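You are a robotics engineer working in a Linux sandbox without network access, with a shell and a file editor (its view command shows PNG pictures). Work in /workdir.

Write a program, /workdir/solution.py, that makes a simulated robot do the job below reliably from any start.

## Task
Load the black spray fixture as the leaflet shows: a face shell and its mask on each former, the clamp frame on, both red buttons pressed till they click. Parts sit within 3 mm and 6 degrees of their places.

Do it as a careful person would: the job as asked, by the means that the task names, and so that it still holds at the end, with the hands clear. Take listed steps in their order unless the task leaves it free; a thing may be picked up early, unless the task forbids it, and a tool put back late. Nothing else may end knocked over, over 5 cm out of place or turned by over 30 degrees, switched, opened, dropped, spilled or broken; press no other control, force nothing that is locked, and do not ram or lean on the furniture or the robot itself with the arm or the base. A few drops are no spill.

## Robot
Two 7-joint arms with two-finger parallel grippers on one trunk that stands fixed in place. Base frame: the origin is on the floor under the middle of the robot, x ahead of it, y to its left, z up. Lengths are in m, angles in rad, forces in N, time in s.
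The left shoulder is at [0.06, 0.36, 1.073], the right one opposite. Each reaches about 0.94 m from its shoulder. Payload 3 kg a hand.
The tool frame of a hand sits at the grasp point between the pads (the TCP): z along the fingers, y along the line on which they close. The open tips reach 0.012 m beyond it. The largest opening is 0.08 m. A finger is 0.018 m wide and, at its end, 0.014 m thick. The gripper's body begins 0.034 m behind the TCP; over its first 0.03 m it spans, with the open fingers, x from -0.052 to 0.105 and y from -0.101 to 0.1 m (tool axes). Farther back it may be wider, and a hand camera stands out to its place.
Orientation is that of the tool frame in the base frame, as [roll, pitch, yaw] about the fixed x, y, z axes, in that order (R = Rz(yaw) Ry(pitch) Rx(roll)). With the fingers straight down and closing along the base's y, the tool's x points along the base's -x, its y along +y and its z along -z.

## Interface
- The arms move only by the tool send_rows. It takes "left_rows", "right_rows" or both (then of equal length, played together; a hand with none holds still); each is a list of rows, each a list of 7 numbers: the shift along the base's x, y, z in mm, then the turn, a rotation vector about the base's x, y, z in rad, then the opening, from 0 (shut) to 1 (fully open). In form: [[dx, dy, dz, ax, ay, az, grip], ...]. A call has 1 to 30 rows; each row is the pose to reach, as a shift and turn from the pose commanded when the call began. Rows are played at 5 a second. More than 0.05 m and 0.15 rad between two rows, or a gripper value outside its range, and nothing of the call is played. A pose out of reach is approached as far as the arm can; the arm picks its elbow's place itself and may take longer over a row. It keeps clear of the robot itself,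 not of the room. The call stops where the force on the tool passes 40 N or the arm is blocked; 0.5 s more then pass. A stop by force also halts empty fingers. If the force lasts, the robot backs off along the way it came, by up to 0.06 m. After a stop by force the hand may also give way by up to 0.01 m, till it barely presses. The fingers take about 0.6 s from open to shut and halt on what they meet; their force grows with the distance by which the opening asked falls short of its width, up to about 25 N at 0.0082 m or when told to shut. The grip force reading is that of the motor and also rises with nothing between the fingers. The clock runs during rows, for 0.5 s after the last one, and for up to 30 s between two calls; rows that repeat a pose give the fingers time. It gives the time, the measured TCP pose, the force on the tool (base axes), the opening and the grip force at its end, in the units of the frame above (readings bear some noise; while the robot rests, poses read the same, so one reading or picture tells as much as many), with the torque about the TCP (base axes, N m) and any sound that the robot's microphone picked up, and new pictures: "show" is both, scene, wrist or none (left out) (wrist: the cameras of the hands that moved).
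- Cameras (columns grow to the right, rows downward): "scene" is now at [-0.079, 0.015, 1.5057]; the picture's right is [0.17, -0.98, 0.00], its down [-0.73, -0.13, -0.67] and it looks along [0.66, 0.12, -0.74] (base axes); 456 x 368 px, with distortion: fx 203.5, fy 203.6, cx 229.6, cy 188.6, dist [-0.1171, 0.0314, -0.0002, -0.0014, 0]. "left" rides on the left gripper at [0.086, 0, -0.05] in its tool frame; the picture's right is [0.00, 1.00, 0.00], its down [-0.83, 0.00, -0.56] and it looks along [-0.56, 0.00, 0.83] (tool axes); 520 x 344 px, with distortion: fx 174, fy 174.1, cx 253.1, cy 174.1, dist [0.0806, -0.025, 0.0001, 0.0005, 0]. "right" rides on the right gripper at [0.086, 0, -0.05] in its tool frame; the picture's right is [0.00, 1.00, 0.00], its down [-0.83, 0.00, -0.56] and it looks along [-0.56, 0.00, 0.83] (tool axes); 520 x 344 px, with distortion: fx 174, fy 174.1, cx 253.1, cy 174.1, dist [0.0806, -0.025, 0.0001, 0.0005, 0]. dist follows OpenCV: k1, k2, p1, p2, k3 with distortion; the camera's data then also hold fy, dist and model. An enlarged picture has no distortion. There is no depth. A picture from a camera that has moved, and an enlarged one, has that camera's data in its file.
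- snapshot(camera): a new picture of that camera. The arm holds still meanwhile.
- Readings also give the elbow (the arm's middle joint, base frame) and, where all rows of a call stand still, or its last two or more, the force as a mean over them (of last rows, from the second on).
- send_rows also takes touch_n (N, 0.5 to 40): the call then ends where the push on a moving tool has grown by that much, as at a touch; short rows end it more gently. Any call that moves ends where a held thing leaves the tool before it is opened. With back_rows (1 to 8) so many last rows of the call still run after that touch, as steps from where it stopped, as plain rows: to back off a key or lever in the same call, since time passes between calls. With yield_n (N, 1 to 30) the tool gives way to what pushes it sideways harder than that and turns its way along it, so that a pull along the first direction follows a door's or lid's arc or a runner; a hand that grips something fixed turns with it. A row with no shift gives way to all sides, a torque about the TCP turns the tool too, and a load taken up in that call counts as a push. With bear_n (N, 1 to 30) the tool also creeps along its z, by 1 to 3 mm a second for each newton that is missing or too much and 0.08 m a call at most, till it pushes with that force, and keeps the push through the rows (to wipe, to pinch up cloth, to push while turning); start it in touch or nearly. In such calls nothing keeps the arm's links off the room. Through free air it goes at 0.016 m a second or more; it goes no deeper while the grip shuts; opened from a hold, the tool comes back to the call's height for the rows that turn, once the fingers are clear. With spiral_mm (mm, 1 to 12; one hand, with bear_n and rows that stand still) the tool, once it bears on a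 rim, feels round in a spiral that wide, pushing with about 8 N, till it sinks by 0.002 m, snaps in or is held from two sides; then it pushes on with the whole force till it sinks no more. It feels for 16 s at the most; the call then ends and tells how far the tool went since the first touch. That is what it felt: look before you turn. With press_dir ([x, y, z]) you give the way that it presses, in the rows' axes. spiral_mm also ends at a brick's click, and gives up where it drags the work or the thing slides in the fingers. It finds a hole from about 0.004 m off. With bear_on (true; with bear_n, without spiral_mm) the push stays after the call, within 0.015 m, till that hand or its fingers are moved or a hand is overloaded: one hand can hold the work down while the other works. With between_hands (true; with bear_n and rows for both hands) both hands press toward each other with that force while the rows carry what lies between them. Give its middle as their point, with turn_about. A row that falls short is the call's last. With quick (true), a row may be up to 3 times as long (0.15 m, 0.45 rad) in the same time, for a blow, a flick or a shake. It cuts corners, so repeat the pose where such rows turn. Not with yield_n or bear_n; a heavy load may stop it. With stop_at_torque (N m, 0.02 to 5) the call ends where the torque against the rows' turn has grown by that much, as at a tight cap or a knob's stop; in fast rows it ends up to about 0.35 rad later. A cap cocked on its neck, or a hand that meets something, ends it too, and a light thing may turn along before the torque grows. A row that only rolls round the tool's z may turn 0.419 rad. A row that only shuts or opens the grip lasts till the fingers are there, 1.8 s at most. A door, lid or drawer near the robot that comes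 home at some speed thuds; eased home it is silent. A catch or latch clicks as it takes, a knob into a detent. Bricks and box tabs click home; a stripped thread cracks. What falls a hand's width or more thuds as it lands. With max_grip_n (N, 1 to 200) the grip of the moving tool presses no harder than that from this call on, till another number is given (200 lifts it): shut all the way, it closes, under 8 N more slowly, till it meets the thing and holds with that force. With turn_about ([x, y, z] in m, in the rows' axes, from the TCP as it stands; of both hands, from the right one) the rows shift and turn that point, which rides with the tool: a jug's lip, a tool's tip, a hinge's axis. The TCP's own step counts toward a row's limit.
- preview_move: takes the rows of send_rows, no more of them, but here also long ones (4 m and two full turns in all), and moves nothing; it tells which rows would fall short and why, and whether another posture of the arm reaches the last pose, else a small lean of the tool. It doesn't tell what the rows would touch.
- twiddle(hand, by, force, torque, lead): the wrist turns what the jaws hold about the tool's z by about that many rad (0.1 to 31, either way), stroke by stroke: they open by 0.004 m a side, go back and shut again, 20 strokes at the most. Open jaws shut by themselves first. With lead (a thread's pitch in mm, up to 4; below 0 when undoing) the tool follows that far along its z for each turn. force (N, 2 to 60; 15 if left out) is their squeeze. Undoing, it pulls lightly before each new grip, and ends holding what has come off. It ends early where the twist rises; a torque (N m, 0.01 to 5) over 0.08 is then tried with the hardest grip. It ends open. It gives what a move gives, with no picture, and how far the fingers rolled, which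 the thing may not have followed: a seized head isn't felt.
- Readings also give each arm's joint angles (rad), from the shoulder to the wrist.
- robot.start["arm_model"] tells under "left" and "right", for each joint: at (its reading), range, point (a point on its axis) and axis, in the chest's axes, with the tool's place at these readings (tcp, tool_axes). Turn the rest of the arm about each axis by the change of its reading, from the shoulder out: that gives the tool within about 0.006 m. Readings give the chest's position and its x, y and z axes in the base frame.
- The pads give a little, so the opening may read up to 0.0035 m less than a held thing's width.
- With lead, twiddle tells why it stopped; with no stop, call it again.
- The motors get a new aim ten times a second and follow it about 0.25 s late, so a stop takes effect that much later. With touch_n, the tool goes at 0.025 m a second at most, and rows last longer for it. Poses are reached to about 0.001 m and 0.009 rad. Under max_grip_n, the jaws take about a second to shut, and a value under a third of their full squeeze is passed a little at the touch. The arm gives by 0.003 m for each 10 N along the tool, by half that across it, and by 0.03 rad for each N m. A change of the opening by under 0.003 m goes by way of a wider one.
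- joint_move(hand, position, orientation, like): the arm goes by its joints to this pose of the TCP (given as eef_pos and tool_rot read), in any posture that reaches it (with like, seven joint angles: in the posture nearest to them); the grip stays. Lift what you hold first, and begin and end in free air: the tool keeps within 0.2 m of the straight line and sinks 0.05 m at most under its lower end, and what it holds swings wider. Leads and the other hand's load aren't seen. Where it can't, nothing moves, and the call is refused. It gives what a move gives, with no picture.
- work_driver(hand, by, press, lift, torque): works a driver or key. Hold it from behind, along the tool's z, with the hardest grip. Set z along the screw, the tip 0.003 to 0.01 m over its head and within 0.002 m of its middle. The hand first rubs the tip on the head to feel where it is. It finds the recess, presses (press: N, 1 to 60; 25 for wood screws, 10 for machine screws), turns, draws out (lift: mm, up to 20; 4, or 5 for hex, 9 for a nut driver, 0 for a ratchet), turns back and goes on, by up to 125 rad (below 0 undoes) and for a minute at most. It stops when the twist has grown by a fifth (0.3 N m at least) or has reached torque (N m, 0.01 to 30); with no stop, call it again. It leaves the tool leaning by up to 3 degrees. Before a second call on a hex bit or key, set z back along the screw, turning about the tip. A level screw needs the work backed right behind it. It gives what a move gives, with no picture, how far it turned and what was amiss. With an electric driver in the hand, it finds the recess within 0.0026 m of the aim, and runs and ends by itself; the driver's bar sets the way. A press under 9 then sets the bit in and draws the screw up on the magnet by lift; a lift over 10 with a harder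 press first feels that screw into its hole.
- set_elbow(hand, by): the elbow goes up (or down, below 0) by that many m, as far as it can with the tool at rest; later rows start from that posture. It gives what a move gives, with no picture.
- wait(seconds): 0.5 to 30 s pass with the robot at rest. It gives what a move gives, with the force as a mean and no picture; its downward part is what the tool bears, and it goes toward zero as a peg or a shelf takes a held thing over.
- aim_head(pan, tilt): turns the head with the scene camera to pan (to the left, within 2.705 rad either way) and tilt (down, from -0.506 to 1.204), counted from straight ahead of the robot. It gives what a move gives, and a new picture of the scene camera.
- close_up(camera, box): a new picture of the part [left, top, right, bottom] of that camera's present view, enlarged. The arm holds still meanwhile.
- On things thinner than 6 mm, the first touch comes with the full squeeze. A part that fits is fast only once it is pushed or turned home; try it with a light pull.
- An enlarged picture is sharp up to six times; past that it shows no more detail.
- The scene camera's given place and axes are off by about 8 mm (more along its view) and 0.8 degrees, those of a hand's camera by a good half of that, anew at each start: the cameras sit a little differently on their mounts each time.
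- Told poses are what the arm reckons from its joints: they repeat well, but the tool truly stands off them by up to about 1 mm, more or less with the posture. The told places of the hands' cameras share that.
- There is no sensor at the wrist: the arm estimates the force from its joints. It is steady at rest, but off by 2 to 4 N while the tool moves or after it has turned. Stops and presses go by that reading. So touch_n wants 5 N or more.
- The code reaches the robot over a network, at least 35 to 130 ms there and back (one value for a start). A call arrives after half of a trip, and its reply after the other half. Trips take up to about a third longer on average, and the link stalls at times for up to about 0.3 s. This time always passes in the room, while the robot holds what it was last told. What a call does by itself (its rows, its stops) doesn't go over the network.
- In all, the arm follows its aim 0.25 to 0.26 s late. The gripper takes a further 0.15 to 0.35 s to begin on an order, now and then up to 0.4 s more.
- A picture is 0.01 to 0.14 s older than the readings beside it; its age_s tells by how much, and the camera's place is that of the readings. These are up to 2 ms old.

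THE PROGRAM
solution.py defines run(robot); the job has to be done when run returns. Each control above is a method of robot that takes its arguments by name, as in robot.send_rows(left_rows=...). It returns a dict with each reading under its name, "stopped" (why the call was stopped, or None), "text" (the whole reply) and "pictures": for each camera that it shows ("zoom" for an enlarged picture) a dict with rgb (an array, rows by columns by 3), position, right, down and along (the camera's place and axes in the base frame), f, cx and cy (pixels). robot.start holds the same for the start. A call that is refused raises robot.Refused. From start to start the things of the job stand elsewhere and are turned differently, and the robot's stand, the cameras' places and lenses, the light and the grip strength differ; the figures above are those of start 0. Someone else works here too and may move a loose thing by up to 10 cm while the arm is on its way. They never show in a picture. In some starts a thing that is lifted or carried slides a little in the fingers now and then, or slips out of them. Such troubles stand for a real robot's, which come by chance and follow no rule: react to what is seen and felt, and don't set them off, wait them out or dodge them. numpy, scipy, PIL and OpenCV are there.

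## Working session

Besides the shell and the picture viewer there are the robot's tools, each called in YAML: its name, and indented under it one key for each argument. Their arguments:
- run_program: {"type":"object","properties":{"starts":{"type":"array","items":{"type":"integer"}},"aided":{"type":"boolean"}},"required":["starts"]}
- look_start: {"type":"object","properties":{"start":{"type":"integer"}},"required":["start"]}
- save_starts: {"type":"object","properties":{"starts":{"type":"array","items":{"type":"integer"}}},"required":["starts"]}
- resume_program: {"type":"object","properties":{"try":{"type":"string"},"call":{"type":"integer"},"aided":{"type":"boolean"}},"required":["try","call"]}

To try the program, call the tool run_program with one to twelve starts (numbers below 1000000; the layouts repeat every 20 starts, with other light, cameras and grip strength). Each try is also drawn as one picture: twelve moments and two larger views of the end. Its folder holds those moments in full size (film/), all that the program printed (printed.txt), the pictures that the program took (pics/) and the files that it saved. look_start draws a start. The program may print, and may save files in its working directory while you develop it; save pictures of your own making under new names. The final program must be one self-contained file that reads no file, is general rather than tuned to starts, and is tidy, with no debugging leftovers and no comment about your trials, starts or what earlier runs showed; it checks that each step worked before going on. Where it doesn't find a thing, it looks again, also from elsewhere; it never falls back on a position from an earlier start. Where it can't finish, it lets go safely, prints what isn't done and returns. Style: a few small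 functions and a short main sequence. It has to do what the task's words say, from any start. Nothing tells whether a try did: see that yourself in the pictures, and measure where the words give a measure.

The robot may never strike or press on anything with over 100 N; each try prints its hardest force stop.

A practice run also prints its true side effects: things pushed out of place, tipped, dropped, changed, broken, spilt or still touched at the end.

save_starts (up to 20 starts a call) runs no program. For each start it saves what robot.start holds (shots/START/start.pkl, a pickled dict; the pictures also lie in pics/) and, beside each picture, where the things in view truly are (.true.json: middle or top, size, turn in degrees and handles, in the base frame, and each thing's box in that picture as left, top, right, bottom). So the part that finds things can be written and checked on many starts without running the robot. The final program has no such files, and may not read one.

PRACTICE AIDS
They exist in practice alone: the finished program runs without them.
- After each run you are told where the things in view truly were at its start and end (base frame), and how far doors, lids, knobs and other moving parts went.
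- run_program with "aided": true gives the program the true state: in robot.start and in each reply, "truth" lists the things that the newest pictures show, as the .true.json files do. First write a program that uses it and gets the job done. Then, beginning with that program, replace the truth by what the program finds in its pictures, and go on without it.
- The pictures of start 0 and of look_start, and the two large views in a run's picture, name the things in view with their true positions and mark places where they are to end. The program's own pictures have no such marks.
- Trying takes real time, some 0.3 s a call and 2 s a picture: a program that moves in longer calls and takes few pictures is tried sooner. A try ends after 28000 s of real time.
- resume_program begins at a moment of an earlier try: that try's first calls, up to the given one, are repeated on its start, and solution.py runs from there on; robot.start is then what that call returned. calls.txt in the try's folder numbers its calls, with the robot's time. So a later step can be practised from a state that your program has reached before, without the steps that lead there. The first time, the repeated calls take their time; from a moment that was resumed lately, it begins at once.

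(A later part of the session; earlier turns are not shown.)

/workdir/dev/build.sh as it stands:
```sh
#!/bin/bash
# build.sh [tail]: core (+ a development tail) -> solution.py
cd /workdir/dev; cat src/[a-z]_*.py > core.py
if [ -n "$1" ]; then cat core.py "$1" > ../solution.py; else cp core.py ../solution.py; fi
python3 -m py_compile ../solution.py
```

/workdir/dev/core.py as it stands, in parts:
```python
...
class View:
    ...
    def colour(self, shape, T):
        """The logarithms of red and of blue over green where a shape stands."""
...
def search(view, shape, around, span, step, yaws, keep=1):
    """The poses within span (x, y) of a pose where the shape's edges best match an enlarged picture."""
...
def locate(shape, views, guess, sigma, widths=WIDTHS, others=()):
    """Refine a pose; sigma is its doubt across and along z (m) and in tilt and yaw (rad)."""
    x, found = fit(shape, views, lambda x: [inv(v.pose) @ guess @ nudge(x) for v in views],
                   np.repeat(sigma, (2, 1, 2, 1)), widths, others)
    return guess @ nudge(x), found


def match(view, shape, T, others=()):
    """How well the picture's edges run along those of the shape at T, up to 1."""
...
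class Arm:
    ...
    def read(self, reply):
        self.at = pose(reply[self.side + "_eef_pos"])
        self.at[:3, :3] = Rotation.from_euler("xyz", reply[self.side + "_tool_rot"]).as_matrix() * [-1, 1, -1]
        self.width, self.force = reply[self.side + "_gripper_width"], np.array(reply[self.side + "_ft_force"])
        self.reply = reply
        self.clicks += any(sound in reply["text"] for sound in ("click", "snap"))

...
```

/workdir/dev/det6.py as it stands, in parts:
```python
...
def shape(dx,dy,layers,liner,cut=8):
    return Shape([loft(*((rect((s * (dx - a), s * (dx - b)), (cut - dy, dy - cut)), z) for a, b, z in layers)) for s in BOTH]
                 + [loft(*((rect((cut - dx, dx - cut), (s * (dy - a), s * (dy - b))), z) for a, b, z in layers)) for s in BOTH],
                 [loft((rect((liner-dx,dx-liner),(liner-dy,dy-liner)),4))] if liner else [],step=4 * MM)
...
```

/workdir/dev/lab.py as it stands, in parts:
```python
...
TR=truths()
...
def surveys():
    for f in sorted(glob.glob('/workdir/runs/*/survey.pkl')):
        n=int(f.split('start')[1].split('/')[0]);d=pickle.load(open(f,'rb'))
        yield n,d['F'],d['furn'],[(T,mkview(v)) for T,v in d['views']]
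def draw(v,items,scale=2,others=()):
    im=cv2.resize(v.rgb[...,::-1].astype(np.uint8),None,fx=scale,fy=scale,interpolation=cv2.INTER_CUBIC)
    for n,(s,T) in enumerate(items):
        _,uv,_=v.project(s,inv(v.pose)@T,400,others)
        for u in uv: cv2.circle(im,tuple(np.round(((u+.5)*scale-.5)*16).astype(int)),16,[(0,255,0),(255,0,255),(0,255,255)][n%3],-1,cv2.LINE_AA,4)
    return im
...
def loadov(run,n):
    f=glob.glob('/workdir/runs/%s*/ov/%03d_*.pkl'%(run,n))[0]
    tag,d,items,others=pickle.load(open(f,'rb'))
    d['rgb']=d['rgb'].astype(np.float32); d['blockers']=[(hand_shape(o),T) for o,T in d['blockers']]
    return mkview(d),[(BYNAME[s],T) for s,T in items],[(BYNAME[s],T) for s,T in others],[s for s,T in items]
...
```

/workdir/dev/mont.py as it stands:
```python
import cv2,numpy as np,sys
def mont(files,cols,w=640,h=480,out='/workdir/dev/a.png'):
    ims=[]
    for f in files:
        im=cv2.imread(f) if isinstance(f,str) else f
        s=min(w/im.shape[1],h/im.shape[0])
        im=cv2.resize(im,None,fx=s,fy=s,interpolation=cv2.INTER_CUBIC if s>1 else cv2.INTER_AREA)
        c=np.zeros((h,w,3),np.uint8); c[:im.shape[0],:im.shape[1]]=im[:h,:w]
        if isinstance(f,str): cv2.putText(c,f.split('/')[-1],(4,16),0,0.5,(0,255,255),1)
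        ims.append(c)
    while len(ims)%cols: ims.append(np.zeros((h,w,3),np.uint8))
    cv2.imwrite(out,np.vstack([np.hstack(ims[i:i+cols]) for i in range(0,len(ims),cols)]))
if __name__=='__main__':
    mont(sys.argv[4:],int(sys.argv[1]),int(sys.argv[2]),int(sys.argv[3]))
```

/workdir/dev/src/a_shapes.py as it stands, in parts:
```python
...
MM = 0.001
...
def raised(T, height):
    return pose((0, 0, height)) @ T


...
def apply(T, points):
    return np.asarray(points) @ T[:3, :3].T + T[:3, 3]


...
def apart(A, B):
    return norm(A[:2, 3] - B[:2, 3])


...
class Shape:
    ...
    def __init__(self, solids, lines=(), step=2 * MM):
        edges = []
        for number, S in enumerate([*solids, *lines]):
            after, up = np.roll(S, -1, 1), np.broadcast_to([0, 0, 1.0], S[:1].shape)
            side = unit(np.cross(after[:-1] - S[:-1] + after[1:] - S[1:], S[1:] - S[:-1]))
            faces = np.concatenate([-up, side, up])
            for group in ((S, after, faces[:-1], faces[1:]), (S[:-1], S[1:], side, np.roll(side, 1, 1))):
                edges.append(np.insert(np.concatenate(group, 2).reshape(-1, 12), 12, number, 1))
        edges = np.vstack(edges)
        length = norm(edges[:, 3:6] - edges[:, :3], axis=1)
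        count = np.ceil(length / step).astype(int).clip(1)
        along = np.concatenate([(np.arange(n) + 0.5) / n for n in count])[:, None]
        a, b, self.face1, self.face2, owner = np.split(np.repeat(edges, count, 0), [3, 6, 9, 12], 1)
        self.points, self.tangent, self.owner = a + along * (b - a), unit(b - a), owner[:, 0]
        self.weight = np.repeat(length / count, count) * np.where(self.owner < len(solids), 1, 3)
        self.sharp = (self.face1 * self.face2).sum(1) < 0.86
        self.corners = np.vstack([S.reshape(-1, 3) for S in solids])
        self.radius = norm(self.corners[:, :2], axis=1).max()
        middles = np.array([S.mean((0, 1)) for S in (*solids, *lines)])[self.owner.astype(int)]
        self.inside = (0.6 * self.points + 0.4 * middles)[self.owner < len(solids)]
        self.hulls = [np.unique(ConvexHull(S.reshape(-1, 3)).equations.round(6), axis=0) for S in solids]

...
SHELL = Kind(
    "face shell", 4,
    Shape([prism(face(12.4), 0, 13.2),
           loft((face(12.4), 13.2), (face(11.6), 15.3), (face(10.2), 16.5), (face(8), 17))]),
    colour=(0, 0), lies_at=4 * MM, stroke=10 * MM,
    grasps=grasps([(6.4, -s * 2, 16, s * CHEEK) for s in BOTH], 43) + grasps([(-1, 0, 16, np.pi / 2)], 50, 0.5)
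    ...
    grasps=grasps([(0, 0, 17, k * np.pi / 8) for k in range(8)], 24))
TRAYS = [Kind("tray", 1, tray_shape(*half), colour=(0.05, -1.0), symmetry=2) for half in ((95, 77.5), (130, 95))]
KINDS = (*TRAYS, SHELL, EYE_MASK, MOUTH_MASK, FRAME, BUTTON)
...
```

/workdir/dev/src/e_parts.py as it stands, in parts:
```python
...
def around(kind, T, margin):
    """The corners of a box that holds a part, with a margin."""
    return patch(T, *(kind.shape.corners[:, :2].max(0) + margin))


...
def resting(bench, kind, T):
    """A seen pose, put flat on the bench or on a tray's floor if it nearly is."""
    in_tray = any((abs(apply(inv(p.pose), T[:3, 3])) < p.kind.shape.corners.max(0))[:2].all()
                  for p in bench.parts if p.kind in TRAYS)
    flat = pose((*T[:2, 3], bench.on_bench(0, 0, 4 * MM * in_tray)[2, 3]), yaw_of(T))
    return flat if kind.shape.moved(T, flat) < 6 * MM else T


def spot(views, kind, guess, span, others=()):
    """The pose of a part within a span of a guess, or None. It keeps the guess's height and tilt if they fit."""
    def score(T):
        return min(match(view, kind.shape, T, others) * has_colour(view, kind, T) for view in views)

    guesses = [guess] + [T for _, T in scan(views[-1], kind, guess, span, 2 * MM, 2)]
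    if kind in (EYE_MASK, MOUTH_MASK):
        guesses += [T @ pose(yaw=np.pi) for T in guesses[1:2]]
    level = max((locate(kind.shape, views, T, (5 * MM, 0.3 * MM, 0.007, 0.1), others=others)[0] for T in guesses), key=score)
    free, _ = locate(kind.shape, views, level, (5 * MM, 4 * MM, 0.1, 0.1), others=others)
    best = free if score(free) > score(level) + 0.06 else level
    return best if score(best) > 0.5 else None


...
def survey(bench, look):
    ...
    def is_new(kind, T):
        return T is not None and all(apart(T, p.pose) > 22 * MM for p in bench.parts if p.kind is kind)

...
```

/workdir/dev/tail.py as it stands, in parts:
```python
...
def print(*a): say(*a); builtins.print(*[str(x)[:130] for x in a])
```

```bash
cd /workdir/dev; cat > tmp2.py <<'E'
from lab import *
v,items,others,names=loadov('015_start2',25)
tr=[T for k,T in TR[2] if k is SHELL][0]
T=locate(SHELL.shape,[v],raised(tr,0.0007),(5*MM,.3*MM,.007,.1),others=others)[0]
print(match(v,SHELL.shape,T),match(v,SHELL.shape,tr),(T-tr)[:3,3]*1000)
mont([draw(v,[(SHELL.shape,T)],3)[250:1000,550:1300],draw(v,[],3)[250:1000,550:1300]],2,600,600)
for n,F,furn,tiles in surveys():
    out=[]
    for kind in TRAYS:
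        hits=[(h,view) for T,view in tiles for h in search(view,kind.shape,T,(.16,.16),4.5*MM,np.linspace(0,np.pi,int(np.pi*kind.shape.radius/.0045/1.5),endpoint=False),3)]
        hits.sort(key=lambda h:-h[0][0])
        out.append(' '.join('%.2f(%.2f,%.2f)c%s'%(h[0],*h[1][:2,3],np.round(view.colour(kind.shape,h[1]),2)) for h,view in hits[:2]))
    print(n,' | '.join(out))
E
python3 tmp2.py
```

```text
0.7814641172713681 0.523087103326567 [-2.354  0.48   0.843]
0 0.76(0.53,-0.19)c[-0.02 -0.99] 0.61(0.36,-0.19)c[-0.07  0.03] | 0.69(0.76,0.40)c[-0.02 -0.98] 0.59(0.52,-0.24)c[-0.06  0.01]
10 0.78(0.55,-0.24)c[ 0.2  -1.31] 0.63(0.64,0.38)c[ 0.18 -0.19] | 0.81(0.70,0.38)c[ 0.21 -1.3 ] 0.63(0.55,-0.28)c[ 0.18 -0.15]
101 0.80(0.55,-0.18)c[ 0.05 -1.12] 0.66(0.62,0.44)c[ 0.06 -0.86] | 0.81(0.67,0.44)c[ 0.1  -1.33] 0.61(0.54,-0.23)c[ 0.04 -0.16]
102 0.76(0.52,-0.19)c[ 0.   -1.15] 0.60(0.58,0.42)c[ 0.   -0.83] | 0.76(0.63,0.43)c[ 0.   -1.23] 0.63(0.33,-0.23)c[-0.01 -0.05]
103 0.81(0.57,-0.19)c[ 0.07 -1.23] 0.69(0.74,0.44)c[ 0.07 -1.1 ] | 0.82(0.69,0.43)c[ 0.07 -1.18] 0.60(0.56,-0.23)c[ 0.05 -0.11]
104 0.77(0.56,-0.19)c[ 0.04 -1.07] 0.59(0.62,0.44)c[ 0.   -0.12] | 0.69(0.67,0.44)c[ 0.04 -1.11] 0.61(0.55,-0.25)c[ 0.04 -0.18]
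105 0.83(0.52,-0.19)c[ 0.06 -1.26] 0.68(0.67,0.41)c[ 0.05 -0.85] | 0.83(0.72,0.41)c[ 0.06 -1.27] 0.56(0.54,-0.19)c[ 0.02 -0.04]
106 0.70(0.61,0.42)c[ 0.04 -1.  ] 0.70(0.55,-0.19)c[ 0.04 -1.17] | 0.82(0.65,0.42)c[ 0.04 -1.21] 0.56(0.60,0.20)c[-0.05  0.05]
107 0.81(0.55,-0.18)c[ 0.04 -1.15] 0.69(0.75,0.43)c[ 0.04 -1.11] | 0.82(0.69,0.42)c[ 0.04 -1.17] 0.58(0.61,0.04)c[-0.01  0.01]
108 0.83(0.57,-0.19)c[ 0.07 -1.11] 0.70(0.79,0.43)c[ 0.08 -1.07] | 0.72(0.74,0.42)c[ 0.07 -0.92] 0.62(0.56,-0.25)c[ 0.06 -0.12]
109 0.77(0.51,-0.19)c[ 0.02 -1.15] 0.67(0.58,0.44)c[ 0.02 -0.87] | 0.79(0.63,0.44)c[ 0.02 -1.33] 0.66(0.51,-0.24)c[ 0.01 -0.33]
```

View /workdir/dev/a.png

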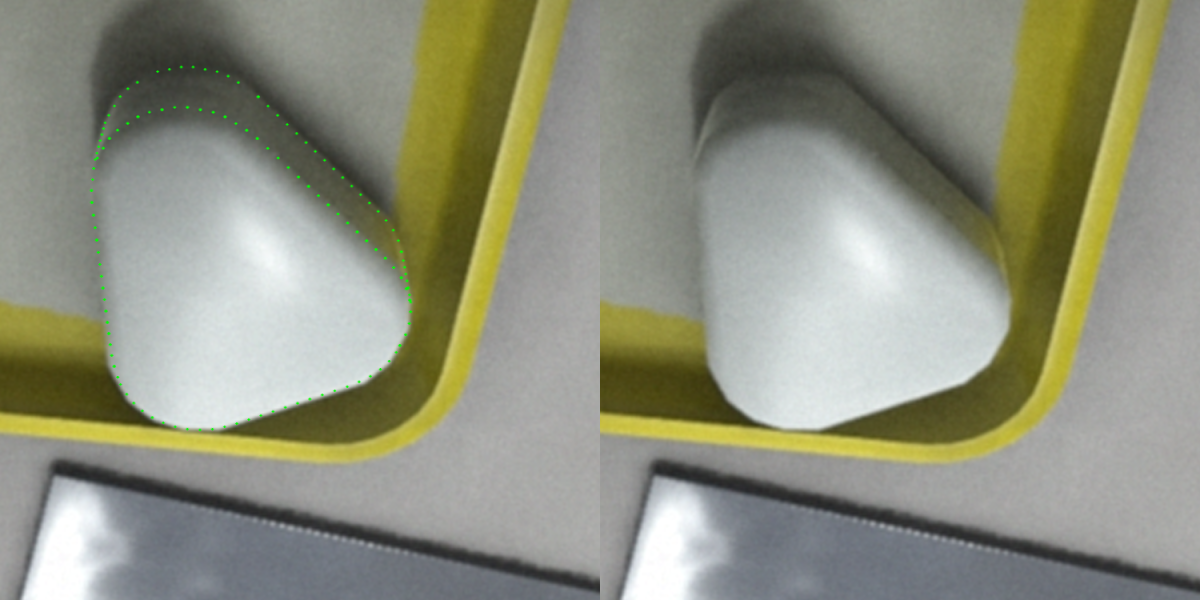

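```bash
cd /workdir/dev; python3 - <<'E'
def sub(f,a,b,n=1):
    s=open('src/'+f).read(); assert s.count(a)>=1,(f,a); open('src/'+f,'w').write(s.replace(a,b,n))
sub('e_parts.py','score(level) + 0.06','score(level) + 0.1')
sub('a_shapes.py','colour=(0.05, -1.0), symmetry=2) for half in ((95, 77.5), (130, 95))]','colour=(0.05, -1.15), symmetry=2) for half in ((130, 95), (95, 77.5))]')
sub('a_shapes.py','''        self.radius = norm(self.corners[:, :2], axis=1).max()
''','''        self.half, self.radius = self.corners[:, :2].max(0), norm(self.corners[:, :2], axis=1).max()
''')
sub('e_parts.py','''all(apart(T, p.pose) > 22 * MM for p in bench.parts if p.kind is kind)''','''all(apart(T, p.pose) > min(kind.shape.half) for p in bench.parts if p.kind.name == kind.name)''')
sub('e_parts.py','kind.shape.corners[:, :2].max(0)','kind.shape.half',5)
sub('e_parts.py','''(abs(apply(inv(p.pose), T[:3, 3])) < p.kind.shape.corners.max(0))[:2].all()
                  for p''','''(abs(inv(p.pose) @ T)[:2, 3] < p.kind.shape.half).all() for p''')
E
./build.sh tail.py
```

```text
(no output)
```

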